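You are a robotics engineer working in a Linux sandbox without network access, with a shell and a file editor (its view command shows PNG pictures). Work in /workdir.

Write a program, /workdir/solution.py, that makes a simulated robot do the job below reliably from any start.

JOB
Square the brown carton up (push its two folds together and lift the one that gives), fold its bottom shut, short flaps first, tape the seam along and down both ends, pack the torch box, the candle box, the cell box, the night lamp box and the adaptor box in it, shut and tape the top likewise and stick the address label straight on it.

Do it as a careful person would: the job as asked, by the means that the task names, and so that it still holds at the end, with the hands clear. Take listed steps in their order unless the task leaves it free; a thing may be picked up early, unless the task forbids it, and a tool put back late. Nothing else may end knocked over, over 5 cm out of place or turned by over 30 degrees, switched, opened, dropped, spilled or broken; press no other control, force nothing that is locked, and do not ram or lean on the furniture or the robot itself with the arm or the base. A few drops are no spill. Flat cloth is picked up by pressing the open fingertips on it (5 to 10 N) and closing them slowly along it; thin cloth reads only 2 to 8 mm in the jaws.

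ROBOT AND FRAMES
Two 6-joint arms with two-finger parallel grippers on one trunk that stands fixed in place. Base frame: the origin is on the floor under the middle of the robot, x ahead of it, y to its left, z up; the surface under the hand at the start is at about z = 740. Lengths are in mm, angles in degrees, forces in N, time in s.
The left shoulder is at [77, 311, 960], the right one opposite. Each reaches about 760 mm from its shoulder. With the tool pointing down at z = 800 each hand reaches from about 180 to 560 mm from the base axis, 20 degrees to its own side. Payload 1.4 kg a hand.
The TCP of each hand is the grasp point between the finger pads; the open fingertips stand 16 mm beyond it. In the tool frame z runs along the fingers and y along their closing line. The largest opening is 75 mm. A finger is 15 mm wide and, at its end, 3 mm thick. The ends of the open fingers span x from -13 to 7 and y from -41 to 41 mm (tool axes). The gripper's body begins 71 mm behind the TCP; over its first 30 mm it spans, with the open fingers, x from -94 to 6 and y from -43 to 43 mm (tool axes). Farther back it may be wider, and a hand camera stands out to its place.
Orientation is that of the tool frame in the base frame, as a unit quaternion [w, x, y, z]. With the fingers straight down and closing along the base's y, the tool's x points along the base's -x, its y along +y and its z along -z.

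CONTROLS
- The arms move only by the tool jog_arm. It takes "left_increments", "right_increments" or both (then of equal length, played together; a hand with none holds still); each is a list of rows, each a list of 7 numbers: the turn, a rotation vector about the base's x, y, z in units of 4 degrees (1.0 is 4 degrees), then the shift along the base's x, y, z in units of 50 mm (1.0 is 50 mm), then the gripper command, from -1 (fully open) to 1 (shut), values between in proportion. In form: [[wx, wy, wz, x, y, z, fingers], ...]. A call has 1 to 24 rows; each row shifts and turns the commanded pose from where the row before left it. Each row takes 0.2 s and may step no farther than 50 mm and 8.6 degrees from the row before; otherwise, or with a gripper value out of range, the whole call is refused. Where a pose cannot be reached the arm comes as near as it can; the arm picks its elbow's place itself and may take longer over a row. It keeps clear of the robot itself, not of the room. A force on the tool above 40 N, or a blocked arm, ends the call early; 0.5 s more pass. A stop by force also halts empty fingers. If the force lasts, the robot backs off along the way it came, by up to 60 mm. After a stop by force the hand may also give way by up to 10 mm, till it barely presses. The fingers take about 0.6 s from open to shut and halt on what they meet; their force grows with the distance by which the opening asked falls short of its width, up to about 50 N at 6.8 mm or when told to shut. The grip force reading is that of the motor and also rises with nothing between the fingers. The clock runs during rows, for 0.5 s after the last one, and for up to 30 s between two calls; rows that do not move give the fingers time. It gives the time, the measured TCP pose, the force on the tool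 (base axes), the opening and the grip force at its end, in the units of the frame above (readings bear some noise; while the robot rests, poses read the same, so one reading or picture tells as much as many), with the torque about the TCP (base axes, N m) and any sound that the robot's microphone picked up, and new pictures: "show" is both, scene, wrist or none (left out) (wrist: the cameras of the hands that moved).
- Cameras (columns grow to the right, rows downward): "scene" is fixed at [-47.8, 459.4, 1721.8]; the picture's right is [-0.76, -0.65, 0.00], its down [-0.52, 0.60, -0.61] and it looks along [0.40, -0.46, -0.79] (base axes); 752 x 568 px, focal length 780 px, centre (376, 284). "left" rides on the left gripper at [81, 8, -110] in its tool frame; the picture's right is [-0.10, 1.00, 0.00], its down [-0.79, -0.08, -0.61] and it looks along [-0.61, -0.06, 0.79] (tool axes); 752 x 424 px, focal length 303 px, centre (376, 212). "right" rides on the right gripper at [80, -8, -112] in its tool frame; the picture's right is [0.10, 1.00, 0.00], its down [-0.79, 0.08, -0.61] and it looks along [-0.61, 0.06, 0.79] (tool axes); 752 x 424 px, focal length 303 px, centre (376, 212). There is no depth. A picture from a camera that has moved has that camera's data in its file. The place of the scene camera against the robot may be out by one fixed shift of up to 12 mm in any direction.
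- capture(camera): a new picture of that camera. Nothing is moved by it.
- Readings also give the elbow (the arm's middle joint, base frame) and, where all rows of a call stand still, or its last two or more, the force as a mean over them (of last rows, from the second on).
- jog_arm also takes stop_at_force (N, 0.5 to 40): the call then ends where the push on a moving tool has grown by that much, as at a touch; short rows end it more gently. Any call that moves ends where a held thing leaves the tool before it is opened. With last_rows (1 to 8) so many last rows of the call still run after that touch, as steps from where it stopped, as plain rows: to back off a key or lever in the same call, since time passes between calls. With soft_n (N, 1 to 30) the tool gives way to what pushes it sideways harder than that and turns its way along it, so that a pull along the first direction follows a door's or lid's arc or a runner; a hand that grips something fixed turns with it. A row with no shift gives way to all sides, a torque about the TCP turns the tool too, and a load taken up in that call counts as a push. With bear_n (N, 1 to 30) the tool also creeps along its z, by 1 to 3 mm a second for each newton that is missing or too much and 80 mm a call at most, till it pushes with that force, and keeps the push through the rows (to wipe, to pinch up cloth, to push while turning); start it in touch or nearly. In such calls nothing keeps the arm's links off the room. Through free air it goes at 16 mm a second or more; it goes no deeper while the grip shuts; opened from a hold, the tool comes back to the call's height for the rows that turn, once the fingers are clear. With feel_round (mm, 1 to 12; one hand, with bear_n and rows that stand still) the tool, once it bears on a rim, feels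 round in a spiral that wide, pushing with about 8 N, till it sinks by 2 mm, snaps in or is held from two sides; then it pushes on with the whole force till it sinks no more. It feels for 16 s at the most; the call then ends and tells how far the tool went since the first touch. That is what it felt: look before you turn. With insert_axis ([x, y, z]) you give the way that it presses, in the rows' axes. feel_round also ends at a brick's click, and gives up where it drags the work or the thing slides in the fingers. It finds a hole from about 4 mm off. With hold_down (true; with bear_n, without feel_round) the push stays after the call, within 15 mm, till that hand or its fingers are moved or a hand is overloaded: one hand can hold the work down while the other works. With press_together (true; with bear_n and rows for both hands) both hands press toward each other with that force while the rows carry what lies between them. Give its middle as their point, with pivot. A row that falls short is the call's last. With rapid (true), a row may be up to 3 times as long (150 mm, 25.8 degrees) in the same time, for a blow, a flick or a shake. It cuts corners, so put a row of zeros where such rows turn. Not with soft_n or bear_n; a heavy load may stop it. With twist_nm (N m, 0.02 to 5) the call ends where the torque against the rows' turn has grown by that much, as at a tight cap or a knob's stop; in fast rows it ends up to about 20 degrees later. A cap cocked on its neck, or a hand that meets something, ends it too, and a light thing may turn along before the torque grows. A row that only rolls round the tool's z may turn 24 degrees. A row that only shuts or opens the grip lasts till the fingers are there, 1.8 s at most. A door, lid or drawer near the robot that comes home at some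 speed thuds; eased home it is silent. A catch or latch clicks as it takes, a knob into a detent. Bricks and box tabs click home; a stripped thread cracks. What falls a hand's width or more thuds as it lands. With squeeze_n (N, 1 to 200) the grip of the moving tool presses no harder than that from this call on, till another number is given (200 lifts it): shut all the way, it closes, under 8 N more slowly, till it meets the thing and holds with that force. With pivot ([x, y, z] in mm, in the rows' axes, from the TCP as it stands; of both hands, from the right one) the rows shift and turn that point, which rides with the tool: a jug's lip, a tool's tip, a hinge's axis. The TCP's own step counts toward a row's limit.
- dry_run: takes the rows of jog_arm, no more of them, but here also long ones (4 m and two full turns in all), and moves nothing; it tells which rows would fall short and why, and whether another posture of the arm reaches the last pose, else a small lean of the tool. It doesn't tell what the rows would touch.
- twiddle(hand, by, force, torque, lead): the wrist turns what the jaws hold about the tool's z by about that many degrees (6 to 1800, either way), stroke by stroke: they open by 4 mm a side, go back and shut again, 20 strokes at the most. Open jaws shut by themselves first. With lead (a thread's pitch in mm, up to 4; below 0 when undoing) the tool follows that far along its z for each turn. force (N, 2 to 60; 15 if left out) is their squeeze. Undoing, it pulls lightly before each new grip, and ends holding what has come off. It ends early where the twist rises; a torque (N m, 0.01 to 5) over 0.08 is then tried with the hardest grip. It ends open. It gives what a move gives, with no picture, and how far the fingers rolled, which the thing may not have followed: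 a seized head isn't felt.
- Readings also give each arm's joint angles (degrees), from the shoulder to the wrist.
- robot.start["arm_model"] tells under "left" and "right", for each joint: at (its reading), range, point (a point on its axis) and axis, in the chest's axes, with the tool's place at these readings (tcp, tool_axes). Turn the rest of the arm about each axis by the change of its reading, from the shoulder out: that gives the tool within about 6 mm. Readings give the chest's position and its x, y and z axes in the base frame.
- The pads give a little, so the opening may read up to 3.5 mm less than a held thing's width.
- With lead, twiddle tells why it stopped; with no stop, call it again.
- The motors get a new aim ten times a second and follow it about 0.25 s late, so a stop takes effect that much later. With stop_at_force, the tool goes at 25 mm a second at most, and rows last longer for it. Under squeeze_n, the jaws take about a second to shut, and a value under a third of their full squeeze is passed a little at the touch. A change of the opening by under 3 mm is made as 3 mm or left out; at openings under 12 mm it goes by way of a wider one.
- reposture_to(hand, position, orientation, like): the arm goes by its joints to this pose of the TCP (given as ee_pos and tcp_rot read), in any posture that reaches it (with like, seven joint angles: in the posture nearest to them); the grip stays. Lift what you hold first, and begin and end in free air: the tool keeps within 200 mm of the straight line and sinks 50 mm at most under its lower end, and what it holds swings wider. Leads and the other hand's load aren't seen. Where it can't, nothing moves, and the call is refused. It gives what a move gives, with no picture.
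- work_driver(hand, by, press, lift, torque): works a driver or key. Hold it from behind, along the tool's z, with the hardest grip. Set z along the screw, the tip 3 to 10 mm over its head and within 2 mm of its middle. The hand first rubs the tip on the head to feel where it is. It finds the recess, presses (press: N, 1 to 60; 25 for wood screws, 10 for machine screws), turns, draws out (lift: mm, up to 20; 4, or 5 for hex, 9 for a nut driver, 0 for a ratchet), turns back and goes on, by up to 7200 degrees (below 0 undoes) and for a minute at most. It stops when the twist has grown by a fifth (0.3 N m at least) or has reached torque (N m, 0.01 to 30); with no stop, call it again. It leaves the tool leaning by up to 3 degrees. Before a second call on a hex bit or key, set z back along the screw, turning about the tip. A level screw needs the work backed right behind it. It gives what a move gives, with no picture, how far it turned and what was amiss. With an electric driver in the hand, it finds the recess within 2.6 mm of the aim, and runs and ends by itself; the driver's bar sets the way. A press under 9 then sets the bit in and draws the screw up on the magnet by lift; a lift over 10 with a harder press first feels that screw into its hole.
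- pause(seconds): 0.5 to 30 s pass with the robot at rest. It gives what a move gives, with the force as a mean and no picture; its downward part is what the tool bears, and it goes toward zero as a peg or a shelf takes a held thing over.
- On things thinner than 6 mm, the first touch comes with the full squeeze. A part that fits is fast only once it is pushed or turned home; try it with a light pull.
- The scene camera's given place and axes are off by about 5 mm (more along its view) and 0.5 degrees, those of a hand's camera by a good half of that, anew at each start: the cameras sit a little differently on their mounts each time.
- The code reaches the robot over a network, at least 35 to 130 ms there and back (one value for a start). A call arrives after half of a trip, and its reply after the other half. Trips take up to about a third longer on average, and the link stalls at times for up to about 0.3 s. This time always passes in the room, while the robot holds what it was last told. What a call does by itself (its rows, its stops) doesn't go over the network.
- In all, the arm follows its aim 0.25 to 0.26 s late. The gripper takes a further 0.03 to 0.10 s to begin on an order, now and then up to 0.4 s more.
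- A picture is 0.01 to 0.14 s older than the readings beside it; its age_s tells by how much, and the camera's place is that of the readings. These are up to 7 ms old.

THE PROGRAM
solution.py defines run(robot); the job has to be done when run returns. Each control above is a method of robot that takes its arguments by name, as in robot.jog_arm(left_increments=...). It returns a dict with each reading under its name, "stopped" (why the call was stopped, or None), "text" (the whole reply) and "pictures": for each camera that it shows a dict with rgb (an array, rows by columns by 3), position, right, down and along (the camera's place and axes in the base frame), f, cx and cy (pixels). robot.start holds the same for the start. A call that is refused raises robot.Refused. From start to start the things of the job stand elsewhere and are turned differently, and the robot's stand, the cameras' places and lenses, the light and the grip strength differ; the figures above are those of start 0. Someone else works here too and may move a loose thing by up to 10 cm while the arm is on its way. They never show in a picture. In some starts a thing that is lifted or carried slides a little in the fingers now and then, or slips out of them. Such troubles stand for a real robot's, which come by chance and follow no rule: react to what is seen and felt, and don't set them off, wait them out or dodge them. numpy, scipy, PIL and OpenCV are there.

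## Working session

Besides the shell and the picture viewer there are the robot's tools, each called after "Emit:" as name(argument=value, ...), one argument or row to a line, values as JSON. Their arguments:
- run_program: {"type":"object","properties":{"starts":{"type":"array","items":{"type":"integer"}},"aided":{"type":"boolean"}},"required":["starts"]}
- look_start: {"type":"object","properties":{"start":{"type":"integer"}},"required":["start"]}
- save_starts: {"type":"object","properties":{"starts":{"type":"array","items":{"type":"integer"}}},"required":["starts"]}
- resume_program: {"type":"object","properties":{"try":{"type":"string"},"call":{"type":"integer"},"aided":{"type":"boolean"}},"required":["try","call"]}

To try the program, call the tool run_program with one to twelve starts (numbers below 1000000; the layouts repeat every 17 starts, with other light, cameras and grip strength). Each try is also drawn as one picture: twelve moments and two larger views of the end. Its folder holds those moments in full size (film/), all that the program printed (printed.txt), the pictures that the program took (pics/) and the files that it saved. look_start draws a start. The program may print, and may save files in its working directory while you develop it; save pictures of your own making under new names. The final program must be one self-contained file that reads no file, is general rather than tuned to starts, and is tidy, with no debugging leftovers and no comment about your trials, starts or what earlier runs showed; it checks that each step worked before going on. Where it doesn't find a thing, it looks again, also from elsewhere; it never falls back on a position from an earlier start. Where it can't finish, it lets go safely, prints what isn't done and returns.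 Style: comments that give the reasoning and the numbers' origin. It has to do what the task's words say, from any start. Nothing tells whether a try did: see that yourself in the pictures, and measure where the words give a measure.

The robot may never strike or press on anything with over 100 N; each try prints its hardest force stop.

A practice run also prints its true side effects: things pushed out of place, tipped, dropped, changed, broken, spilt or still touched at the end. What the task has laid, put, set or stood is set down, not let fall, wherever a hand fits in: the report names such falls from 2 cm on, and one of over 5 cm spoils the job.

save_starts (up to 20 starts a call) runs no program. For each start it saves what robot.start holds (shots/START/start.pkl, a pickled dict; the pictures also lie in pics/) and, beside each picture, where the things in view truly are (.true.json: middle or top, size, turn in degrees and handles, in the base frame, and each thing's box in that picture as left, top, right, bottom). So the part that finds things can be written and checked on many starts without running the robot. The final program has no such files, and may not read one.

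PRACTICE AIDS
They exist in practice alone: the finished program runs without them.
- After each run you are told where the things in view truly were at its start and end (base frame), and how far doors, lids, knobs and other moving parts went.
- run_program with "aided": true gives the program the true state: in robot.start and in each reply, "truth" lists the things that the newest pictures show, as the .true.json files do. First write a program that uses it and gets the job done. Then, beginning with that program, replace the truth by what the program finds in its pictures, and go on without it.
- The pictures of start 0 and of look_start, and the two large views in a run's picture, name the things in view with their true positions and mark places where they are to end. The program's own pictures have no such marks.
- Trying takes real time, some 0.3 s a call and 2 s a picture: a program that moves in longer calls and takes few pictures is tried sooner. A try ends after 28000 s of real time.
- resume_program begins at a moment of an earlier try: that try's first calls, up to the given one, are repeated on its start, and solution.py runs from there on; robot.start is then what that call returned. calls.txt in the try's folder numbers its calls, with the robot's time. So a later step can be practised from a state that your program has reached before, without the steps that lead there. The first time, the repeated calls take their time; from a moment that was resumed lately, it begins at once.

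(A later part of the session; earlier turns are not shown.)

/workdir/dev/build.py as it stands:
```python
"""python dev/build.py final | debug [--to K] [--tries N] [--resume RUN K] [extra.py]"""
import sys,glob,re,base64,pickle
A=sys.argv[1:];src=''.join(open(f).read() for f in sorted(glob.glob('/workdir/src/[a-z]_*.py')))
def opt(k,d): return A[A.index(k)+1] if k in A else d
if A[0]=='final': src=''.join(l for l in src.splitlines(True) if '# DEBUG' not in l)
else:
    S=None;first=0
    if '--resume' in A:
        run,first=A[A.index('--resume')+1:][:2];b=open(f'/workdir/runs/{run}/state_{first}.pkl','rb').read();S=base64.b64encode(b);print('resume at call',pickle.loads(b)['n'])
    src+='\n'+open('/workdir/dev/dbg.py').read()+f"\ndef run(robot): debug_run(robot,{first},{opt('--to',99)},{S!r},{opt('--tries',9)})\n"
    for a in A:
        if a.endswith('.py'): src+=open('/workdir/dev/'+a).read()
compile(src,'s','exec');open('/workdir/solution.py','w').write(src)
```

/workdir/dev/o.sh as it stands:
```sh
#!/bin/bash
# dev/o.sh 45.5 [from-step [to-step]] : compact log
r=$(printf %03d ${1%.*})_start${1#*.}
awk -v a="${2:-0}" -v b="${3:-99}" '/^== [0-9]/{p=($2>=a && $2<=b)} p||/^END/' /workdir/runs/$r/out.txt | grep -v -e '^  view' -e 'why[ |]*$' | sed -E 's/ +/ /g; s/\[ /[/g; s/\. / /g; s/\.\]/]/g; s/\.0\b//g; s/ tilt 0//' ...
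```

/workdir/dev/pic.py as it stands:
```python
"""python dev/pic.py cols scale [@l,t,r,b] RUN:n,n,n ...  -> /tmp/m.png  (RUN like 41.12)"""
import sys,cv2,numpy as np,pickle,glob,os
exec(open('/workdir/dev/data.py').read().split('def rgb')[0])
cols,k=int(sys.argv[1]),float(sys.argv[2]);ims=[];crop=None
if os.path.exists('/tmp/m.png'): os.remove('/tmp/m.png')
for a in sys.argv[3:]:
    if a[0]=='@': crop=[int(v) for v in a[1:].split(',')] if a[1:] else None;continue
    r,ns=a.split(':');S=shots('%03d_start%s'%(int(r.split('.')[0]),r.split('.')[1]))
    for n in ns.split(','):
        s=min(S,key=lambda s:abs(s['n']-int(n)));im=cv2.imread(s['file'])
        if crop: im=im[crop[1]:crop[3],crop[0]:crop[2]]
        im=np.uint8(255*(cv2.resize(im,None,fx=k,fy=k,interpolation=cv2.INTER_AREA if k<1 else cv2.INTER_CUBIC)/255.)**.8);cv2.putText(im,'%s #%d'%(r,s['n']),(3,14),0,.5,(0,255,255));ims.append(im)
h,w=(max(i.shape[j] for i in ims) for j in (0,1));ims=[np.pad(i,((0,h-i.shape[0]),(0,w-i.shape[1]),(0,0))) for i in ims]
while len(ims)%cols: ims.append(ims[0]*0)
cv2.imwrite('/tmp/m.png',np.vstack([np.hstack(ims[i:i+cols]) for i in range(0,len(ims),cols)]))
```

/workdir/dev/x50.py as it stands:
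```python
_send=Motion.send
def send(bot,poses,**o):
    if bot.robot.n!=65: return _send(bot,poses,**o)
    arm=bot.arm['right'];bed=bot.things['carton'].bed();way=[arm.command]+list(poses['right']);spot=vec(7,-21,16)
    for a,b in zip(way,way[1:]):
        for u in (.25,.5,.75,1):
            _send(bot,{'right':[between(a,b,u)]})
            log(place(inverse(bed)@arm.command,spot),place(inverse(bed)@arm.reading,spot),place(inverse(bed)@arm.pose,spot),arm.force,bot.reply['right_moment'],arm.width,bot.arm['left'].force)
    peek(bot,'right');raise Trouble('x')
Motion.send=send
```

View /workdir/runs/050_start22/film.png

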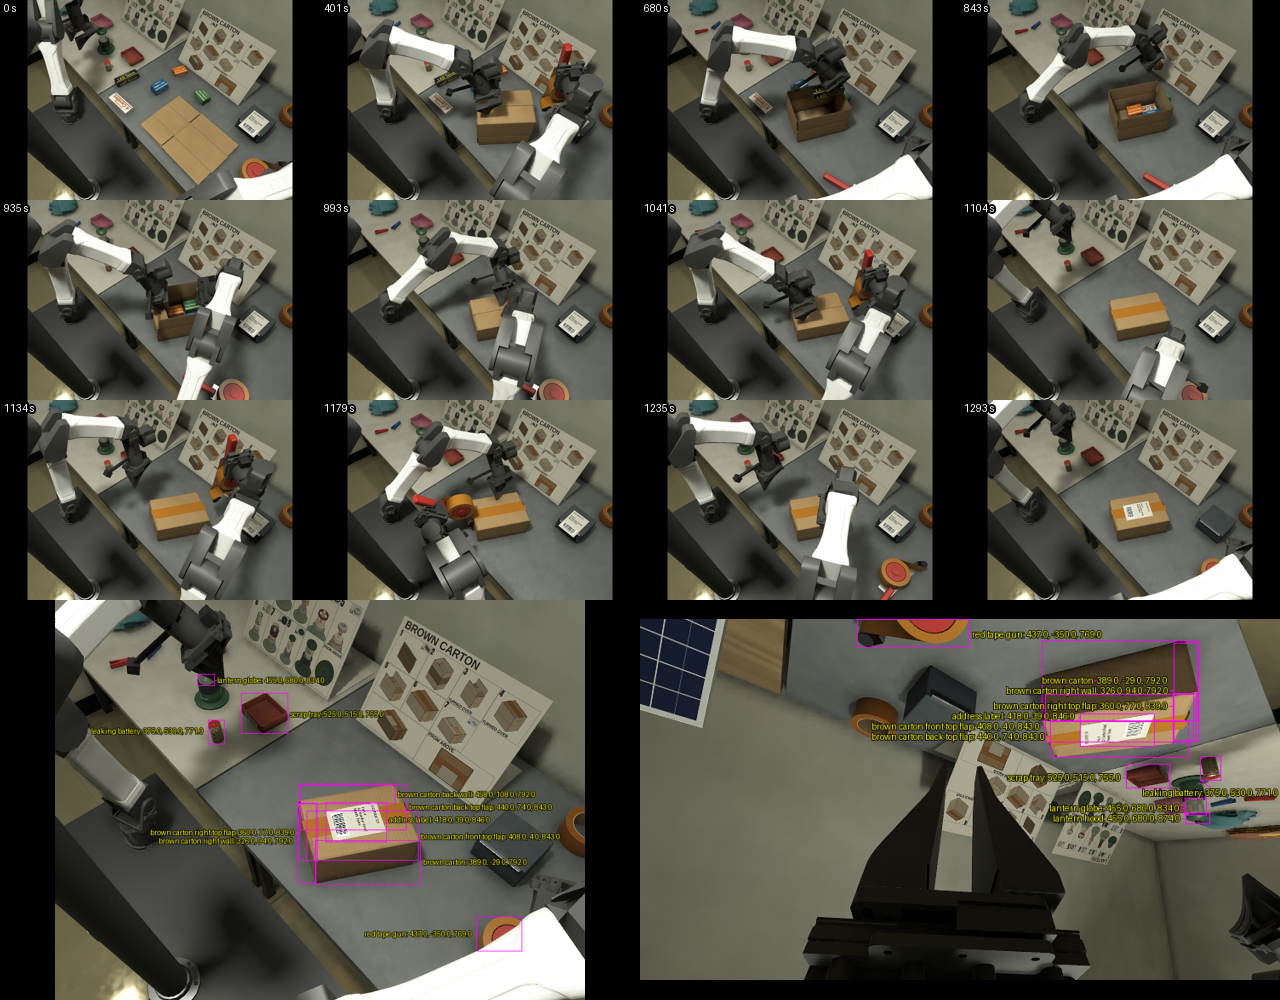

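```bash
cd /workdir; W=130 dev/o.sh 50.22 10 13 | grep -v -e "why" -e "truth tilt" | cut -c1-130 | head -120; python dev/build.py debug --to 1 --tries 1 --resume 049_start22 0 x50.py
```

```text
== 10 folding its top call 555 t=902 cpu=116
 see #560 carton 0.96 [428 39 791] -29.1 c 92 [-2 -1 1 1] err [1 0 -1] | [390, -30, 792] yaw 151 tilt 90 bbf=90 fbf=90 lbf=90 ltf=
 plan fold the flaps [20.1 49.8 -15.1 -8.6 -0.3 -41.1 -10.8 28 50 0.5 -1 23.8 45.9 10.8] risk 0.23
 plan fold the flaps [28 11.7 -0.2 7.9 -24 -81.6 17 21.9 24.9 36.3 24.9 17.9 -7.3 -19.6] risk 0.62
 see #566 carton 0.96 [427 41 793] -28.6 c 92.7 [-2 -2 -0 -0] err [2 1 0] | [390, -30, 792] yaw 151 tilt 90 bbf=90 fbf=90 lbf=90 l
 6 l [-6 -1 2] 2.3 r [-8 -1 -3] 2
 20 l [6 1 -6] 4.1 r [6 -1 -6] 3.7 #572 [390, -30, 792] yaw 151 tilt 90 bbf=90 fbf=90 lbf=90 ltf=8 lw=87 rbf=90 rtf=14 rw=87
 40 l [3 1 -8] 5 r [14 -1 -9] 7.8 #574 [390, -30, 792] yaw 151 tilt 90 bbf=90 fbf=90 lbf=90 ltf=19 lw=87 rbf=90 rtf=38 rw=87
 60 l [-1 1 -8] 4.6 r [-9 -3 -4] 5
 80 l [1 5 11] 4.9 r [-9 -7 12] 2.4
 96 l [-1 5 3] 4.5 r [5 -3 8] 3.8 #578 [389, -29, 792] yaw 151 tilt 90 bbf=90 fbf=90 lbf=90 ltf=92 lw=87 rbf=90 rtf=97 rw=87
 112 l [-4 4 -1] 3.4
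 128 l [-2 3 -1] 2.7
 140 l [0 2 -0] 2.8
 150 l [1 1 -1] 3 #585 [389, -29, 792] yaw 151 tilt 90 bbf=90 fbf=90 lbf=90 ltf=101 lw=87 rbf=90 rtf=143 rw=87
 4 l [-6 2 1] 2.1
 12 l [2 2 -1] 2.8
 25 l [10 2 -2] 5.7 #597 [389, -29, 792] yaw 151 tilt 90 bbf=90 btf=11 fbf=90 lbf=90 ltf=101 lw=87 rbf=90 rtf=91 rw=87
 38 l [9 1 -3] 8.3 #599 [389, -29, 792] yaw 151 tilt 90 bbf=90 btf=27 fbf=90 lbf=90 ltf=101 lw=87 rbf=90 rtf=91 rw=87
 50 l [-5 1 -3] 6.8
 60 l [-4 -0 -3] 5.6
 74 l [0 -1 5] 5.6
 86 l [-1 0 2] 5.2 #604 [389, -29, 792] yaw 151 tilt 90 bbf=90 btf=88 fbf=90 lbf=90 ltf=101 lw=87 rbf=90 rtf=90 rw=87
 4 r [-5 1 2] 2.5
 12 r [2 0 0] 3.1
 25 r [8 -0 -1] 5.4 #614 [389, -29, 792] yaw 151 tilt 90 bbf=90 btf=90 fbf=90 ftf=16 lbf=90 ltf=90 lw=87 rbf=90 rtf=90 rw=87
 38 r [6 -3 -14] 7.3 #616 [389, -29, 792] yaw 151 tilt 90 bbf=90 btf=90 fbf=90 ftf=28 lbf=90 ltf=90 lw=87 rbf=90 rtf=90 rw=87
 50 r [1 -4 -14] 7.7
 60 r [-3 -4 -14] 6.8
 74 r [-4 -8 -6] 5.6
 89 r [-2 -3 -1] 4.9 #621 [389, -29, 792] yaw 151 tilt 90 bbf=90 btf=90 fbf=90 ftf=90 lbf=90 ltf=90 lw=87 rbf=90 rtf=90 rw=87
 see #628 carton 0.90 [427 39 790] -29.5 c 91.6 [86 53 91 50] err [-0 -0 -2] | [389, -29, 792] yaw 151 tilt 90 bbf=90 btf=53 fbf=9
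== 11 taping its top call 628 t=1009 cpu=130
 see #631 gun 0.97 [284 -218 769] -73 err [0 -1 0] 0.1
 see #634 gun 0.86 [283 -220 769] -72.6 err [0 -2 0] 0.6
 see #641 carton 0.97 [429 38 790] -29.4 c 91.9 [87 52 93 50] err [2 -1 -2] | [389, -29, 792] yaw 151 tilt 90 bbf=90 btf=53 fbf=90
 held gun [1.4 0 0.8] [0.2 0.4 -0.3] 2.3
 see #645 gun 0.80 [571 -39 1144] -41.9 err [2 -4 -1] -0.8 tilt 89
 see #645 gun 0.00 [571 -40 1146] -37.4 err [1 -4 1] 3.7 tilt 89
 (150.5, 0, 85) [152.5 1.2 3 ] 0.1 
 plan hold the carton [-70 0 0 -2.3 29.7 0 ] risk 0.01
 see #650 carton 0.94 [427 40 791] -29.3 c 92.1 [86 52 90 49] err [1 0 -1] | [389, -29, 792] yaw 151 tilt 90 bbf=90 btf=53 fbf=90 
 hold [-84.4 1.4 -3.9] #655 [389, -29, 792] yaw 151 tilt 90 bbf=90 btf=90 fbf=90 ftf=90 lbf=90 ltf=90 lw=87 rbf=90 rtf=90 rw=87
 (137.5, -47, 85) [136.8 -2 -46.6] -0.2 
 (125.5, -47, 85) [119.1 -2.3 -52.6] -0.5 rip
 (125.5, -26, 85) [119.3 -1.4 -34.3] -0.3 
 (125.5, -5, 85) [119.1 0 -12.9] -0.4 
 (104, 18, 75) [108.1 1.9 16.9] 0.3 
 (104, 12, 72) [96.2 5.3 11.5] 0.7 snap, rip
 (80, 12, 72) [80.4 2 11.5] 0.4 rip
 (60, 12, 72) [59.8 1.5 11.3] 0.5  #664 [389, -29, 792] yaw 151 tilt 90 bbf=90 btf=90 fbf=90 ftf=90 lbf=90 ltf=90 lw=87 rbf=90 rtf
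 plan hold the carton [6.8 55 27.8 0 12.7 16.2] risk 0.05
 (20, 12, 62) [16.7 2.8 11.2] 0.3 rip
 (-25, 12, 55) [-24.4 1.4 11.4] 0.3 rip, rip
 (-60, 12, 55) [-58 -0.1 11 ] 0.2 
 (-85, 12, 50) [-85.2 1.7 11.1] 0.5 rip
 (-103, 12, 45) [-103.8 0.2 10.7] 0.4 rip #674 [389, -29, 792] yaw 151 tilt 90 bbf=90 btf=90 fbf=90 ftf=90 lbf=90 ltf=90 lw=87 rbf
 (-137.5, -22, 45) [-133.8 -1.1 -22.3] 0.1 
 (-137.5, -20, 45) [-138.1 0.3 -20.8] 0.4 
 (-125.5, -20, 45) [-124.7 -1.6 -19 ] -0.5 rip
 (-125.5, -35, 45) [-125 2 -30] 0.1 
 (-125.5, -50, 45) [-125.1 2.6 -45.4] 0.4 rip #680 [389, -29, 792] yaw 151 tilt 90 bbf=90 btf=90 fbf=90 ftf=90 lbf=90 ltf=90 lw=87
 (-150.5, -45, 56) [-152.2 0.7 -46.3] -0.2 
 (-160.5, 20, 75) [-162.8 1.2 21.6] 0.2 
 (-160.5, 60, 75) [-162.7 0.4 60.5] 0.1 snap
 (-160.5, 100, 75) [-162.1 0.5 100.3] 0.1 
 plan lay the gun down [292.4 -210.8 -82 ] risk 0.01
!! TROUBLE the tape has a gap #694 [389, -29, 792] yaw 151 tilt 90 bbf=90 btf=90 fbf=90 ftf=90 lbf=90 ltf=90 lw=87 rbf=90 rtf=90 r
 see #701 gun 0.93 [292 -210 769] -81.9 err [0 -1 0] 0.2
 see #704 gun 0.88 [292 -211 769] -81.5 err [1 -2 0] 0.6
 see #710 carton 0.96 [425 38 790] -29.7 c 92.3 [90 90 90 89] err [-1 -2 -2] | [389, -29, 792] yaw 151 tilt 90 bbf=90 btf=90 fbf=9
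 held gun [-0.4 0.5 2.1] [0.6 0.5 -0.4] 3.3
 see #714 gun 0.77 [567 -39 1147] -40.8 err [3 -2 1] 0.3 tilt 89
 see #714 gun 0.00 [566 -41 1147] -36.1 err [2 -4 0] 5.1 tilt 89
 (150.5, 0, 85) [151.3 1.1 1.4] 0.2 
 plan hold the carton [-70 0 0 -2.1 29.7 0 ] risk 0.01
 see #719 carton 0.88 [426 39 791] -29.6 c 92.8 [90 90 90 89] err [0 -1 -1] | [389, -29, 792] yaw 151 tilt 90 bbf=90 btf=90 fbf=90
 hold [-102.1 4.4 -4 ] #724 [389, -29, 792] yaw 151 tilt 90 bbf=90 btf=90 fbf=90 ftf=90 lbf=90 ltf=90 lw=87 rbf=90 rtf=90 rw=87
 (137.5, -47, 85) [138.6 -1.2 -46.9] -0.2 
 (125.5, -47, 85) [121.4 -1 -52.1] -0.4 rip
 (125.5, -26, 85) [121.8 -0 -32 ] -0.1 snap, rip
 (125.5, -5, 85) [121.7 -0.4 -10.5] -0.2 rip
 (104, 18, 75) [104.9 2.2 18.1] 0.3 
 (104, 12, 72) [91 2.8 10.8] 0.2 rip
 (80, 12, 72) [83.7 1.1 11.3] 0.1 rip
 (60, 12, 72) [60.7 0.3 11.1] 0 rip #733 [389, -29, 792] yaw 151 tilt 90 bbf=90 btf=90 fbf=90 ftf=90 lbf=90 ltf=90 lw=87 rbf=90 rt
 plan hold the carton [5.5 55 27.3 0 12 16.6] risk 0.05
 (20, 12, 62) [16.1 0 10.8] 0.1 rip, rip
 (-25, 12, 55) [-22.9 -0.6 10.5] -0 rip
 (-60, 12, 55) [-59 -0.6 11 ] 0 rip
 (-85, 12, 50) [-85.1 1 10.8] 0.1 rip
 (-103, 12, 45) [-102.8 1.4 10.7] 0.2 rip #743 [389, -29, 792] yaw 151 tilt 90 bbf=90 btf=90 fbf=90 ftf=90 lbf=90 ltf=90 lw=87 rbf
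 (-137.5, -22, 45) [-134.4 -1.4 -22.7] -0 
 (-137.5, -20, 45) [-138.2 -0.7 -23.1] -0.2 
 (-125.5, -20, 45) [-121.9 -1.9 -18 ] -0 rip
 (-125.5, -35, 45) [-122.4 0.7 -27 ] 0.5 
 (-125.5, -50, 45) [-122.7 2.7 -40.4] 1.1 rip #749 [389, -29, 792] yaw 151 tilt 90 bbf=90 btf=90 fbf=90 ftf=90 lbf=90 ltf=90 lw=87
 (-150.5, -45, 56) [-154.6 1.7 -42.8] 0.6 
 (-160.5, 20, 75) [-163.8 -0.1 21.8] 0.5 
 (-160.5, 60, 75) [-161.9 1.7 62.7] 0.6 snap
 (-160.5, 100, 75) [-162.8 2.2 101.8] 0.6 
 plan lay the gun down [296.2 -208 -80.1] risk 0.01
== 12 putting the gun back call 763 t=1207 cpu=147
 see #766 gun 0.97 [295 -208 769] -80.3 err [0 -1 0] -0.1
 see #769 gun 0.95 [294 -207 769] -79.7 err [0 -0 0] 0.5
 see #780 gun 0.93 [346 -372 769] 2.9 err [0 -0 0] 0
== 13 sticking the label on call 780 t=1229 cpu=148
 see #785 carton 0.93 [425 40 791] -29.5 c 92.8 [90 89 90 89] err [-1 0 -2] | [389, -29, 792] yaw 151 tilt 90 bbf=90 btf=90 fbf=90
 see #788 feeder 0.74 [632 -213 815] -1.2 err [1 -3 0] -1.1
 plan take the label [12.8 29.8 1 ] risk 0.21
 see #792 feeder 0.89 [630 -209 815] 0.7 err [-2 1 0] 0.9
 width 0.3
 plan press the label on [3 6.5 90.2] risk 0.01
 >> 807 right hand out of reach, approached as far as the arm can: row 1 (row 1: the arm would meet the other arm; short by 7 mm a
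 >> REFUSED 808 reposture_to it found no way there; nothing moved
 >> 815 left hand out of reach, approached as far as the arm can: row 10 (row 10: the arm would meet the other arm; short by 12 mm
 >> 817 left hand out of reach, approached as far as the arm can: row 1 (row 1: the arm would meet the other arm; short by 6 mm an
 >> 819 left hand out of reach, approached as far as the arm can: row 2 (row 2: the arm would meet the other arm; short by 9 mm an
== end call 820 t=1284 cpu=150 #823 [389, -29, 792] yaw 151 tilt 90 bbf=90 btf=90 fbf=90 ftf=90 lbf=90 ltf=90 lw=87 rbf=90 rtf=90 
resume at call 43
```

Emit:
resume_program(
  try="049_start22",
  call=43,
  aided=true,
)

```text
start 22: the program ran to its end; ended at 85 s after 23 calls; force stops 0; side effects: none; picture: runs/051_start22/film.png
truly, at the start (base frame, mm): brown carton middle [410.0, 35.0, 742.0], turned -90.0 degrees; torch box middle [402.0, 399.0, 759.0], turned -8.0 degrees; brown carton inside top [365.0, 35.0, 818.0], turned -90.0 degrees; candle box middle [284.0, 288.0, 755.0], turned 93.0 degrees; cell box middle [648.0, 256.0, 752.0], turned -21.0 degrees; night lamp box middle [490.0, 240.0, 760.0], turned -4.0 degrees; adaptor box middle [606.0, 55.0, 760.0], turned -100.0 degrees; address label middle [630.0, -210.0, 815.0], turned -90.0 degrees; leaking battery middle [375.0, 530.0, 771.0], turned -90.0 degrees; lantern hood middle [455.0, 680.0, 874.0], turned -90.0 degrees; lantern globe middle [455.0, 680.0, 834.0], turned -90.0 degrees; reflector middle [455.0, 680.0, 820.0], turned -90.0 degrees; lamp unit middle [455.0, 680.0, 821.0], turned -90.0 degrees; red tape gun middle [439.0, -351.0, 769.0], turned 2.0 degrees; screw collar middle [455.0, 680.0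, 797.0], turned -90.0 degrees; lantern base middle [455.0, 680.0, 766.0], turned -90.0 degrees
truly, at the end (base frame, mm): torch box middle [402.0, 399.0, 759.0], turned -8.0 degrees; brown carton inside top [366.0, 35.0, 819.0], turned -90.0 degrees; cell box middle [648.0, 256.0, 752.0], turned -21.0 degrees; night lamp box middle [490.0, 240.0, 760.0], turned -4.0 degrees; adaptor box middle [606.0, 55.0, 760.0], turned -100.0 degrees; address label middle [630.0, -210.0, 815.0], turned -90.0 degrees; brown carton left bottom flap middle [326.0, 70.0, 748.0], turned to 0.4 degrees (shut 90.0, open 0.0); brown carton front bottom flap middle [322.0, 35.0, 742.0], turned to -0.0 degrees (shut 90.0, open 0.0); brown carton right wall middle [410.0, -150.0, 744.0], turned to 2.0 degrees (shut 90.0, open 0.0); brown carton right bottom flap middle [325.0, -150.0, 744.0], turned to -0.0 degrees (shut 90.0, open 0.0); brown carton back wall middle [410.0, -115.0, 751.0], turned to 178.0 degrees (shut 90.0, open 0.0); brown carton back bottom flap middle [321.0, -115.0, 751.0], turned to 0.0 degrees (shut 90.0, open 0.0); brown carton left wall middle [410.0, 70.0, 748.0], turned to 2.0 degrees (shut 90.0, open 0.0); red tape gun middle [439.0, -351.0, 769.0], turned 2.0 degrees; brown carton back top flap middle [499.0, -115.0, 751.0], turned to 0.0 degrees (shut 90.0, open 0.0); brown carton left top flap middle [495.0, 70.0, 748.0], turned to 0.0 degrees (shut 90.0, open 0.0)
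truly, parts that move: brown carton back bottom flap turns from 90 (shut) to 0 (open) degrees: 0 at the start, 0 to 0 on the way, 0 at the end; brown carton back wall turns from 90 (shut) to 0 (open) degrees: 178 at the start, 178 to 178 on the way, 178 at the end; brown carton right top flap turns from 90 (shut) to 0 (open) degrees: -0 at the start, -0 to -0 on the way, -0 at the end; brown carton left bottom flap turns from 90 (shut) to 0 (open) degrees: 0 at the start, 0 to 0.5 on the way, 0.4 at the end; brown carton front bottom flap turns from 90 (shut) to 0 (open) degrees: 0 at the start, 0 to 0 on the way, -0 at the end; brown carton left wall turns from 90 (shut) to 0 (open) degrees: 2 at the start, 2 to 2 on the way, 2 at the end; brown carton left top flap turns from 90 (shut) to 0 (open) degrees: 0 at the start, 0 to 0 on the way, 0 at the end; brown carton front top flap turns from 90 (shut) to 0 (open) degrees: 0 at the start, 0 to 0 on the way, 0 at the end
```

```bash
cd /workdir; W=170 dev/o.sh 51.22; cat src/i_*
```

```text
== 0 squaring the carton call 43 t=60 cpu=0
 see #48 carton 0.93 [410 -40 745] -90.1 c 1.4 [0 0 0 0] err [-2 -0 -0] | [410, 35, 742] yaw -90 lw=2 rw=2
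 plan stand the carton [430.7 -12 -40 ] risk 0.24
 plan square up [17 -2.5 21.8 18.1 -40.1] risk 0.04
 see #53 carton 0.97 [416 -38 746] -90.6 c 1.3 [0 2 0 2] err [4 1 0] | [410, 35, 742] yaw -90 lw=2 rw=2
 slid [-122.5 20 11.2]
 pin 1 7 2.9 8 #63 [410, 35, 742] yaw -90 lw=2 rw=2 #66 [410, 35, 742] yaw -90 lw=2 rw=2
END ahead = pin_ledge(bot, bed, row)
 File "solution.py", line 1472, in pin_ledge
 bot.settle({"left": pin(bed, row, edge - 8, table + height)[0]}, 1)
 ~~~~~~~~~~^^^^^^^^^^^^^^^^^^^^^^^^^^^^^^^^^^^^^^^^^^^^^^^^^^^^^^^^^^^
 File "solution.py", line 410, in settle
 self.move(poses, speed=speed, learn=0.9)
 ~~~~~~~~~^^^^^^^^^^^^^^^^^^^^^^^^^^^^^^^
 File "solution.py", line 405, in move
 return self.follow(paths, pushes, speed, learn)
 ~~~~~~~~~~~^^^^^^^^^^^^^^^^^^^^^^^^^^^^^
 File "solution.py", line 396, in follow
 done = self.send(poses_at(np.interp(sizes / sizes[-1] * along[-1], along, fine)))
 File "solution.py", line 2495, in send
 arm=bot.arm['right'];bed=bot.things['carton'].bed();way=[arm.command]+list(poses['right']);spot=vec(7,-21,16)
 ~~~~~^^^^^^^^^
KeyError: 'right'

# ---------------------------------------------------------------------------------------------
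# Taping. The gun is drawn toward the robot: up the far wall, along the seam, down the near wall.
# A stage of that stroke is the roller's middle (along the seam, above the top) and the gun's pitch.
# ---------------------------------------------------------------------------------------------

TOP = DEPTH / 2 + 2                             # the shut flaps' outer face, from the middle
END = LENGTH / 2 + CARD + ROLLER_RADIUS         # the roller's middle when it touches an end wall
TIP_BACK = 140.0                                # the carton is drawn back by this as it tips over
# The handle is held next to the roll, near the gun's balance point. The arm can make the stroke
# only with its camera over the roll, but can't turn that far to a gun that points away from it.
WORK_GRIP = shift(45, 0, -2) @ DOWN @ rz(180)
PLAIN_GRIP = shift(42, 0, -2) @ ry(-17) @ DOWN      # leaning, it reaches further
APPROACH = [(END + 25, 70, 85), (END + 25, 0, 85), (END + 12, -47, 85)]
ROUND_FAR_EDGE = [(END + 2, -12, 85), (END + 2, 12, 80), (104, 18, 75)]
SEAM = [(104, 72), (80, 72), (60, 72), (20, 62), (-25, 55), (-60, 55), (-85, 50), (-103, 45)]
ROUND_NEAR_EDGE = [(-103, 16, 45), (-END - 10, 16, 45), (-END - 12, -22, 45)]
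TEAR_OFF = [(-END - 25, -45, 56), (-END - 35, 20, 75), (-END - 35, 60, 75), (-END - 35, 100, 75)]


def gun_pose(top, along, height, pitch, skew=0, tilt=0):
    return top @ shift(along, 0, height) @ rz(skew) @ rx(tilt) @ ry(pitch) @ rx(90) @ shift(-ROLLER)


def work_place(bot, shape):
    """Where to stand a carton of this shape, so that it can be folded and taped; and balls that
    fill the room which it needs there."""
    level, shut = origin(grounded(shape, np.eye(4)))[2], shape.folded(range(4), 90)
    fixed, gun = bot.blocks("carton", *BOXES), fill(gun_at(inverse(WORK_GRIP)).blocks(), 45)
    on_flaps = level > TABLE + DEPTH
    room = [block((0, 0, 0), (LENGTH + 20, WIDTH + 20, 40)),
            block((115, 0, 0), (80, WIDTH + 10, 40)) if on_flaps else block((0, 0, 20), (LENGTH + 90, 70, 40))]
    room = np.vstack([move_balls(raised(TABLE + 20 - level), fill(room, 40)), fill(shape.blocks()[1::3], 80)])

    def poses(rows):
        return shift(rows[..., 0], rows[..., 1], level) @ rz(rows[..., 2])

    def risk(rows):
        at = poses(rows)
        # Both arms reach all four flaps best in the middle, with the seam running ahead and right;
        # but the gun must not be drawn across the left arm.
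        total = 0.1 * (((rows - (425, 15, -32)) / (60, 60, 12)) ** 2).sum(-1) + crowding(bot, move_balls(at, room))
        total = total + nearness(place(inverse(at), ARM_BASE["left"])[..., 1] + 130, 30)
        total = total + nearness(bot.table_margin(place_all(at, 0.7 * corners(shape.blocks()))), 6)
        # The longest reach is to the far flap, or down into the carton when it stands upright.
        hand, tool = ("right", shift(105, 0, 135) @ rx(25)) if on_flaps else ("left", shift(10, 0, 40))
        total = total + nearness(bot.arm[hand].joints(at @ tool @ DOWN)[1], 10)
        for stage in APPROACH + [(60, 12, 72), (-60, 12, 55), (-END, -50, 45)] + TEAR_OFF[::3]:
            tool = gun_pose(at @ raised(TOP), *stage) @ WORK_GRIP
            total = total + bot.risk({"right": tool}, HANDLE[1], fixed, shut.but(pose=at).blocks(),
                                     {"right": gun}, alone=True, margin=4)
        return total

    goal = poses(choose(risk, (300, -150, -60), (520, 150, -10), "stand the carton"))
    return goal, move_balls(goal, room)


def cleared_place(bot, shape):
    goal, room = work_place(bot, shape)
    make_room(bot, room)
    return goal


def pick_gun(bot, grip):
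    """Take the gun by its handle and lift it. It must have been looked at."""
    right = bot.arm["right"]
    bot.hover("right", "gun", lambda gun: raised(55) @ gun.pose @ grip)
    tool = bot.things["gun"].pose @ grip
    bot.settle({"right": tool})
    if abs(bot.fingers("right", 0) - HANDLE[1]) > 6:
        raise Trouble("the gun's handle was missed")
    bot.things["gun"].pose = tool @ shift(0, origin(inverse(tool) @ right.pose)[1], 0) @ inverse(grip)
    bot.take("right", "gun", (vec(0, 0, GUN_WEIGHT), place(inverse(grip), GUN_BALANCE)))
    bot.move({"right": raised(45) @ tool}, speed=60, learn=0.7)


def put_gun(bot, pose):
    """Lay the gun down at this pose. The table takes its weight before the fingers open."""
    right = bot.arm["right"]
    tool = pose @ inverse(right.held.pose)
    bot.travel("right", raised(45) @ tool, 150)
    bot.settle({"right": raised(12) @ tool})
    bot.move({"right": tool}, speed=40)
    right.weight = NO_PUSH
    bot.relax("right")
    bot.move({"right": tool}, speed=40)
    bot.release("right")
    bot.move({"right": raised(65) @ tool}, speed=150)


def parking_place(bot, grips):
    """A place for the held gun, out of the carton's way, where the hand can take each of the grips."""
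    blocks, gun = bot.blocks(), fill(gun_at(np.eye(4)).blocks(), 45)
    carton, label = bot.things["carton"], bot.things["feeder"].pose
    needed = [(carton.pose @ shift(30, 0, 0), vec(170, 110, 150)), (label @ shift(-80, 0, 0), vec(60, 40, 80))]

    def poses(rows):
        return shift(rows[..., 0], rows[..., 1], GUN_LEVEL) @ rz(rows[..., 2])

    def risk(rows):
        at = poses(rows)
        balls = move_balls(at, gun)
        total = nearness(gaps(balls, blocks).min(-1) - 5, 6) + 0.3 * nearness(gaps(balls, needed).min(-1), 30)
        return total + nearness(bot.table_margin(place_all(at, vec([50, 130, 235], 0, 0))), 10) + sum(
            bot.risk({"right": at @ grip}, FULL_OPENING, blocks, alone=True) for grip in grips)

    return poses(choose(risk, (240, -640, -140), (520, -150, 120), "lay the gun down", 900))


def take_gun(bot):
    """Take the gun for work, first turning it on the table if the wrist can't turn to it."""
    gun = bot.look("gun", ["right"])
    if bot.gun_home is None or bot.risk({"right": gun.pose @ WORK_GRIP}, FULL_OPENING, bot.blocks("gun")) > 1.5:
        pick_gun(bot, PLAIN_GRIP)
        if bot.gun_home is None:
            bot.gun_home = bot.picked_from
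        put_gun(bot, parking_place(bot, (PLAIN_GRIP, WORK_GRIP)))
    pick_gun(bot, WORK_GRIP)


def return_gun(bot, attempt):
    gun = bot.look("gun", ["right"])
    if bot.risk({"right": gun.pose @ PLAIN_GRIP}, FULL_OPENING, bot.blocks("gun")) > 1.5:
        pick_gun(bot, WORK_GRIP)
        put_gun(bot, parking_place(bot, (PLAIN_GRIP, WORK_GRIP)))
    pick_gun(bot, PLAIN_GRIP)
    put_gun(bot, bot.gun_home)
    bot.glance("gun", ["right", "scene"])
    if norm(place(bot.things["gun"].pose, ROLL) - place(bot.gun_home, ROLL)) > 20:
        raise Trouble("the gun is not back in its place")


class Stroke:
    """One strip of tape over the carton's upper seam. The roller lays tape only while it lies flat
    on the card, and then the tape is heard to rip off the roll. After 8 cm in the air it snaps."""

    def __init__(self, bot, tilt):
        self.bot, self.arm, carton = bot, bot.arm["right"], bot.things["carton"]
        self.top, self.drag = levelled(carton.pose) @ raised(TOP), 2.0
        self.skew, self.tilt = carton.corner - 90, tilt     # to lie flat on the end walls; on the top

    def tool(self, along, height, pitch):
        skew = np.interp(height, (-10, 10), (self.skew, 0))
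        return gun_pose(self.top, along, height, pitch, skew, self.tilt) @ inverse(self.arm.held.pose)

    def gun(self):
        return inverse(self.top) @ self.arm.pose @ self.arm.held.pose

    def go(self, stages, ahead=0.0, down=0.0, learn=0.0):
        """True if tape has come off the roll."""
        push = rotate(self.top, (ahead, 0, -down)), place(self.arm.held.pose, ROLLER)
        before = len(self.bot.heard)
        self.bot.move({"right": [self.tool(*stage) for stage in stages]}, {"right": push}, 60, learn)
        log("   ", stages[-1], place(self.gun(), ROLLER), np.degrees(-self.gun()[2, 2]), self.bot.heard[before:].replace("heard: ", ""))  # DEBUG
        return "rip" in self.bot.heard[before:]

    def roll_wall(self, end, heights, pitch):
        """Roll along the far wall (`end` 1) or the near one (-1). False if no tape would stick."""
        square = self.skew
        for force, self.skew in ((4, square), (4.5, square + 3.5), (4.5, square - 3.5), (6, square)):
            self.go([(end * (END + 12), heights[0], pitch)], learn=1)
            if any([self.go([(end * END, height, pitch)], -end * force) for height in heights][end < 0:]):
                return True
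            self.go([(end * (END + 12), heights[-1], pitch)])
        return False

    def roll_seam(self, stages):
        """Roll with 8 N, pulling harder where the unwinding tape holds the gun back."""
        for along, pitch in stages:
            self.go([(along, ROLLER_RADIUS, pitch)], -self.drag, 8)
            self.drag = np.clip(self.drag + 0.12 * (place(self.gun(), ROLLER)[0] - along), -2, 6)

    def plan_hold(self, low, high, opening, stages):
        """How the left hand bears on the top, clear of the gun at these stages.
        A row is its place (along, across), its tilt, its turn, its lean and its roll."""
        bot, walls = self.bot, self.bot.things["carton"].folded(range(4), 90).blocks()

        def touch(row, height=0):
            attitude = self.top @ rx(-row[..., 2]) @ rz(row[..., 3]) @ ry(-row[..., 4]) @ rz(row[..., 5]) @ DOWN
            return touching(attitude, place(self.top, vec(row[..., 0], row[..., 1], height)), DOWNWARD, opening)

        def risk(rows):
            return 0.02 * ((rows[:, 2:5] / 40) ** 2).sum(-1) + sum(
                bot.risk({"left": touch(rows)[0], "right": self.tool(*stage)}, {"left": opening, "right": HANDLE[1]},
                         bot.blocks("carton"), walls, {"right": self.arm.load}) for stage in stages)

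        return partial(touch, choose(risk, low, high, "hold the carton"))

    def hold_flaps(self):
        """The left fingers press one long flap down each. Their 20 N also keep the carton from sliding."""
        bot = self.bot
        hold = self.plan_hold((-70, 0, 0, -35, 10, 0), (-40, 0, 0, 35, 50, 0), FULL_OPENING,
                              [APPROACH[2], (60, 12, 72)])
        bot.travel("left", hold(75)[0], opening=FULL_OPENING)
        bot.confirm_carton()
        bot.settle({"left": hold(58)[0]}, 2.5)
        for height, force in ((35, 5), (18, 10), (0, 20)):
            bot.press("left", hold(height), force)
        log("  hold", place(inverse(self.top) @ bot.arm["left"].pose, hold(0)[1])); peek(bot)  # DEBUG
        if place(inverse(self.top) @ bot.arm["left"].pose, hold(0)[1])[2] > 12:
            raise Trouble("the flaps won't go down")
        bot.things["carton"].flaps[UPPER] = 90
        return hold

    def hold_aside(self):
        """Once the roller holds the flaps, the left hand moves aside to let it pass."""
        hold = self.plan_hold((-20, 55, 0, 0, 0, -90), (80, 55, 55, 0, 45, 90), 0,
                              [(60, 12, 72), (-40, 12, 55), (-END, -45, 45)])
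        self.bot.travel("left", hold(25)[0], opening=0)
        for force in (0, 20):
            self.bot.press("left", hold(0), force)
        return hold

    def run(self):
        """True if the strip went on in one piece."""
        bot = self.bot
        bot.travel("right", self.tool(*APPROACH[0]), 150)
        bot.check_hold("right", CAMERA_ERRORS, 15)
        self.go(APPROACH[1:2], learn=0.9)
        hold = self.hold_flaps()
        if not self.roll_wall(1, (-47, -26, -5), 85):
            raise Trouble("the tape does not stick")
        bot.heard = ""
        self.go(ROUND_FAR_EDGE)     # under load the soft wrist would shoot over the edge
        self.roll_seam(SEAM[:3])
        peek(bot); log("  truth tilt", bot.robot.T.get("red tape gun", {}).get("tilt"))  # DEBUG
        bot.move({"left": hold(30)[0]}, speed=150)
        hold = self.hold_aside()
        self.roll_seam(SEAM[3:])
        peek(bot); log("  truth tilt", bot.robot.T.get("red tape gun", {}).get("tilt"))  # DEBUG
        self.go(ROUND_NEAR_EDGE, learn=1)
        whole = self.roll_wall(-1, (-20, -35, -50), 45) and "snap" not in bot.heard
        peek(bot)  # DEBUG
        for stage in TEAR_OFF:
            self.go([stage])
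        bot.move({"left": hold(40)[0]}, speed=150)
        return whole


def tape_seam(bot, attempt):
    take_gun(bot)
    carton = bot.things["carton"]
    bot.look("carton", ["left"], carton_freedom(3, 10), [carton.folded((LEFT, RIGHT), angle) for angle in (52, 90)])
    whole = Stroke(bot, (0, 0, 2.5, -2.5)[attempt]).run()
    bot.rest("left")
    put_gun(bot, parking_place(bot, (PLAIN_GRIP, WORK_GRIP)))
    if not whole:
        raise Trouble("the tape has a gap")
```

```bash
cd /workdir; for r in 31 33; do W=150 dev/o.sh 49.$r 2 2 | sed 's/tilt 90 //' | grep -v why | sed -n '13,31p'; done;  W=170 dev/o.sh 49.18 10 10 | sed 's/tilt 90 //; s/[bflr]bf=90 //g'| head -40
```

```text
 150 l [0 1 -1] 3 r [-2 3 -5] 3.3
 150 l [-1 1 -1] 2.6 r [-2 2 -5] 2.8 #203 [367, -67, 866] yaw -41 bbf=-2 fbf=-2 lbf=141 lw=88 rbf=153 rw=88
 see #210 carton 0.95 [423 -8 863] -41.1 c 87.5 [93 -3 94 0] err [1 1 -3] | [367, -68, 866] yaw -41 bbf=-2 fbf=-2 lbf=94 lw=87 rbf=96 rw=87
 plan fold the flaps [14.6 50 -25.4 -22 -0.4 -17.4 2.3 27.8 50 5.4 -8.8 -6.7 -29.6 -2.9] risk 0.17
 see #216 carton 0.95 [422 -8 867] -41.5 c 88 [92 -2 88 -3] err [1 2 0] | [367, -68, 866] yaw -41 bbf=-2 fbf=-2 lbf=94 lw=87 rbf=96 rw=87
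 4 l [-5 3 -4] 2.4 r [-4 -3 -0] 2.7
 12 l [4 3 -5] 3.5 r [3 -1 -5] 3.7
 25 l [11 3 -9] 6.7 r [11 -1 -16] 6.9 #222 [366, -65, 866] yaw -42 bbf=10 fbf=9 lbf=87 lw=88 rbf=93 rw=88
 42 l [10 2 -14] 9.7 r [8 1 -14] 9.4 #224 [370, -62, 866] yaw -42 bbf=32 btf=4 fbf=25 ftf=-3 lbf=87 lw=88 rbf=93 rw=88
 60 l [-9 3 -20] 6.8 r [10 5 -2] 10
 72 l [-15 8 4] 2.4 r [24 3 30] 10
 82 l [1 6 4] 2.8 r [37 3 27] 10
 89 l [6 6 6] 4.5 r [44 4 23] 10
 89 l [3 6 6] 5.3 r [44 4 24] 10 #230 [411, -21, 864] yaw -42 tilt 91 bbf=66 btf=19 fbf=11 ftf=-14 lbf=89 lw=91 rbf=92 rw=91
 see #237 carton 0.95 [449 26 864] -40.7 c 89.7 [91 38 87 9] err [1 2 -2] | [396, -37, 866] yaw -41 bbf=38 btf=8 fbf=7 lbf=85 lw=90 rbf=92 rw=
!! TROUBLE a bottom flap sprang open again #238 [396, -37, 866] yaw -41 bbf=38 btf=8 fbf=7 lbf=85 lw=90 rbf=92 rw=90
 see #247 carton 0.96 [449 26 863] -40.7 c 89.7 [91 38 87 9] err [1 2 -2] | [396, -37, 866] yaw -41 bbf=38 btf=8 fbf=7 lbf=85 lw=90 rbf=92 rw=
 plan fold the flaps [1.5 50 -26.4 -25.9 -0.1 12.4 -3 7 47.7 9.3 31.4 -0.7 -47.8 -3 ] risk 0.24
 see #253 carton 0.97 [447 25 865] -40.7 c 89.9 [87 39 81 7] err [-0 1 -0] | [396, -37, 866] yaw -41 bbf=38 btf=8 fbf=7 lbf=85 lw=90 rbf=92 rw
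 150 l [2 -0 0] 3 r [-2 6 -8] 4
 150 l [-4 -0 -1] 2 r [-2 6 -7] 3.5 #153 [383, -64, 866] yaw -41 lbf=143 lw=88 rbf=153 rw=88
 see #160 carton 0.94 [446 -11 865] -42.4 c 87.9 [89 -3 84 1] err [-1 0 -2] | [383, -64, 866] yaw -41 lbf=86 lw=88 rbf=92 rw=88
 plan fold the flaps [22.3 50 -33.3 -27.6 -0 -13.4 -2 28 50 2.1 22 23.5 1.3 -3 ] risk 0.20
 see #166 carton 0.90 [447 -9 867] -42.6 c 88 [87 -3 85 -0] err [-0 3 1] | [383, -64, 866] yaw -41 lbf=86 lw=88 rbf=92 rw=88
 4 l [-4 4 -2] 2.8 r [-3 0 -1] 3.2
 12 l [4 4 -3] 3.9 r [4 -1 -5] 4.3
 25 l [11 3 -5] 7.2 r [11 -2 -16] 7.6 #174 [383, -65, 866] yaw -41 bbf=12 fbf=10 lbf=86 lw=88 rbf=92 rw=88
 42 l [1 4 -11] 7.6 r [9 -4 -17] 10 #176 [388, -60, 866] yaw -41 bbf=49 btf=6 fbf=21 ftf=-3 lbf=86 lw=88 rbf=92 rw=88
 60 l [-18 6 -3] 2.1 r [4 -2 5] 10
 72 l [-2 6 9] 2 r [22 -3 23] 10
 82 l [8 5 7] 4.5 r [31 -3 20] 10
 89 l [8 5 7] 6.8 r [38 0 20] 10
 89 l [-4 6 10] 5.7 r [37 1 19] 10 #182 [433, -17, 865] yaw -38 tilt 91 bbf=69 btf=19 ftf=-14 lbf=87 lw=88 rbf=92 rw=88
 see #189 carton 0.94 [470 31 865] -30 c 87.6 [91 38 87 5] err [-0 2 -0] | [418, -33, 866] yaw -29 bbf=38 btf=8 fbf=4 lbf=86 lw=88 rbf=92 rw=8
!! TROUBLE a bottom flap sprang open again #190 [418, -33, 866] yaw -29 bbf=38 btf=8 fbf=4 lbf=86 lw=88 rbf=92 rw=88
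 see #199 carton 0.96 [470 32 864] -29.8 c 87.7 [91 38 87 6] err [0 3 -1] | [418, -33, 866] yaw -29 bbf=38 btf=8 fbf=4 lbf=86 lw=88 rbf=92 rw=
 plan fold the flaps [15.6 50 -27.6 -24.9 -0.2 -8.9 -3 11.6 50 15.3 13.4 -12.8 -16.9 -3 ] risk 0.24
 see #205 carton 0.88 [472 31 868] -29.4 c 87.7 [93 40 82 3] err [3 1 2] | [418, -33, 866] yaw -29 bbf=38 btf=8 fbf=4 lbf=86 lw=88 rbf=92 rw=8

== 10 folding its top call 826 t=1287 cpu=152
 see #831 carton 0.95 [514 -11 793] -31.5 c 92.3 [-1 -1 1 2] err [1 -0 0] | [472, -72, 792] yaw 149 lw=87 rw=87
 plan fold the flaps [-3.7 47.7 -27.1 -40 -24 9.2 -9 18 43.4 1.4 3.5 0.3 -7.5 13 ] risk 0.27
 plan fold the flaps [22.4 14.6 7.4 -2.3 -16.3 -71.8 17.7 4.1 15.1 40 30.8 10.9 -1.1 -17.9] risk 3.38
 why | | | | | | | | | | | | | | | risk0.05:0 | | palm:2 | | palm:2
 see #837 carton 0.80 [514 -11 796] -31.6 c 92.5 [-2 -1 -5 0] err [1 -0 4] | [472, -72, 792] yaw 149 lw=87 rw=87
 6 l [-4 -1 0] 2.9 r [-9 -2 -6] 2
 20 l [6 -0 -2] 4.7 r [3 -3 -9] 3 #845 [472, -72, 792] yaw 149 ltf=9 lw=87 rtf=15 rw=87
 40 l [1 0 -3] 5.2 r [15 -3 -13] 7.5 #847 [472, -72, 792] yaw 149 ltf=14 lw=87 rtf=40 rw=87
 60 l [0 1 -4] 5.2 r [-17 -4 -7] 2.3
 80 l [1 2 5] 5.5 r [-5 -1 8] 2
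 96 l [-4 2 -0] 4.4 r [1 2 4] 2.2 #851 [467, -69, 792] yaw 148 ltf=97 lw=87 rtf=100 rw=87
 112 l [-4 2 -3] 3.3
 128 l [-5 1 -5] 2
 140 l [3 0 -2] 3
 150 l [-2 -0 -3] 2.4 #858 [467, -69, 792] yaw 148 ltf=101 lw=87 rtf=142 rw=87
 4 l [-5 -1 3] 2.5
 12 l [4 1 -2] 3.6
 25 l [13 5 -10] 7.5 #868 [467, -69, 792] yaw 148 btf=4 ltf=101 lw=88 rtf=85 rw=87
 38 l [16 6 -16] 10 #870 [467, -69, 792] yaw 148 btf=8 ltf=101 lw=88 rtf=85 rw=87
 50 l [15 2 -30] 10
 60 l [10 0 -41] 10
 74 l [13 1 -51] 10
 86 l [11 4 -54] 10 #875 [467, -75, 792] yaw 151 btf=-35 ltf=101 lw=88 rtf=85 rw=87
 4 r [6 -2 -2] 5.9
 12 r [13 -2 -3] 9.7
 25 r [23 -2 -12] 10 #888 [468, -78, 792] yaw 152 btf=-42 ftf=2 ltf=60 lw=88 rtf=85 rw=87
 38 r [23 -2 -34] 10 #890 [468, -78, 792] yaw 152 btf=-42 ftf=2 ltf=60 lw=88 rtf=85 rw=87
 50 r [19 -0 -49] 10
 60 r [18 1 -53] 10
 74 r [6 14 -63] 10
 >> 894 stopped in row 2 (right hand): the force on the tool passed its limit at 43 N (the readings are from after the stop); the commanded pose is now the measured one
!! TROUBLE stopped in row 2 (right hand): the force on the tool passed its limit at 43 N (the readings are from after the stop); the commanded pose is now the measured on
 >> 901 left hand out of reach, approached as far as the arm can: row 4 (row 4: the arm is stretched; short by 22 mm and 3 degrees)
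 see #909 carton 0.88 [508 -14 790] -29.5 c 91.7 [84 97 87 93] err [1 -1 -3] | [468, -75, 792] yaw 151 btf=-23 ftf=-11 ltf=59 lw=88 rt
 plan fold the flaps [7.2 20.7 -0.9 -26 -3.7 1.9 -11.2 6.9 23.4 0.6 -4 6.8 3.3 12.4] risk 0.02
 plan fold the flaps [-0.7 11.2 1.8 -32.1 -5.3 -26 17 3.4 14.5 1.3 40 19.8 -52.2 -18.2] risk 10826464.43
 why | joint:-51 | refusal2:-2 | | joint:-16 | | | | | | | | finger:1 | | finger:1 | risk0.05:0 | finger:-3 | finger:-4 | finger:-5 | finger:-4
!! TROUBLE no room to fold the flaps #910 [468, -75, 792] yaw 151 btf=-23 ftf=-11 ltf=59 lw=88 rtf=85 rw=88
```

```bash
cd /workdir; python dev/pic.py 3 1.1 @130,0,600,400 49.18:858,870 @200,100,670,500 49.31:224 49.33:176,182 50.22:170; W=150 dev/o.sh 49.18 2 2 | sed 's/tilt 90 //' | grep -v why | sed -n '15,26p'
```

```text
 see #326 carton 0.92 [431 50 865] -40.2 c 87.7 [92 -2 93 -1] err [2 1 -1] | [374, -2, 866] yaw -40 bbf=-2 lbf=93 lw=87 rbf=94 rw=87
 plan fold the flaps [17.9 50 -28.5 -24.6 -0.3 -39.8 -3 12.1 46.6 4.2 16 -3.3 -82.2 -2.9] risk 0.17
 see #332 carton 0.97 [429 50 867] -40.2 c 87.5 [90 -2 90 -2] err [-1 2 1] | [374, -2, 866] yaw -40 bbf=-2 lbf=93 lw=87 rbf=94 rw=87
 4 l [-5 6 -1] 2.6 r [-3 -1 -1] 3
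 12 l [5 4 -5] 4.1 r [3 -1 -6] 3.9
 25 l [11 3 -8] 7.4 r [11 -1 -12] 7.2 #340 [377, 2, 866] yaw -39 bbf=12 fbf=10 lbf=89 lw=87 rbf=92 rw=87
 42 l [5 3 -8] 8.9 r [8 -2 -15] 9.8 #342 [378, 3, 866] yaw -39 bbf=40 fbf=29 lbf=89 lw=87 rbf=92 rw=87
 60 l [-7 3 -12] 6.7 r [-4 -5 -14] 8.5
 72 l [-9 2 0] 4.1 r [-7 -2 -6] 6.2
 82 l [-3 2 1] 3.2 r [-3 4 -7] 5.4
 89 l [3 0 2] 4 r [1 0 1] 5.8
 89 l [3 0 2] 4.8 r [1 1 1] 6.1 #348 [379, 6, 866] yaw -39 bbf=90 btf=3 fbf=90 lbf=90 lw=87 rbf=92 rw=87
```

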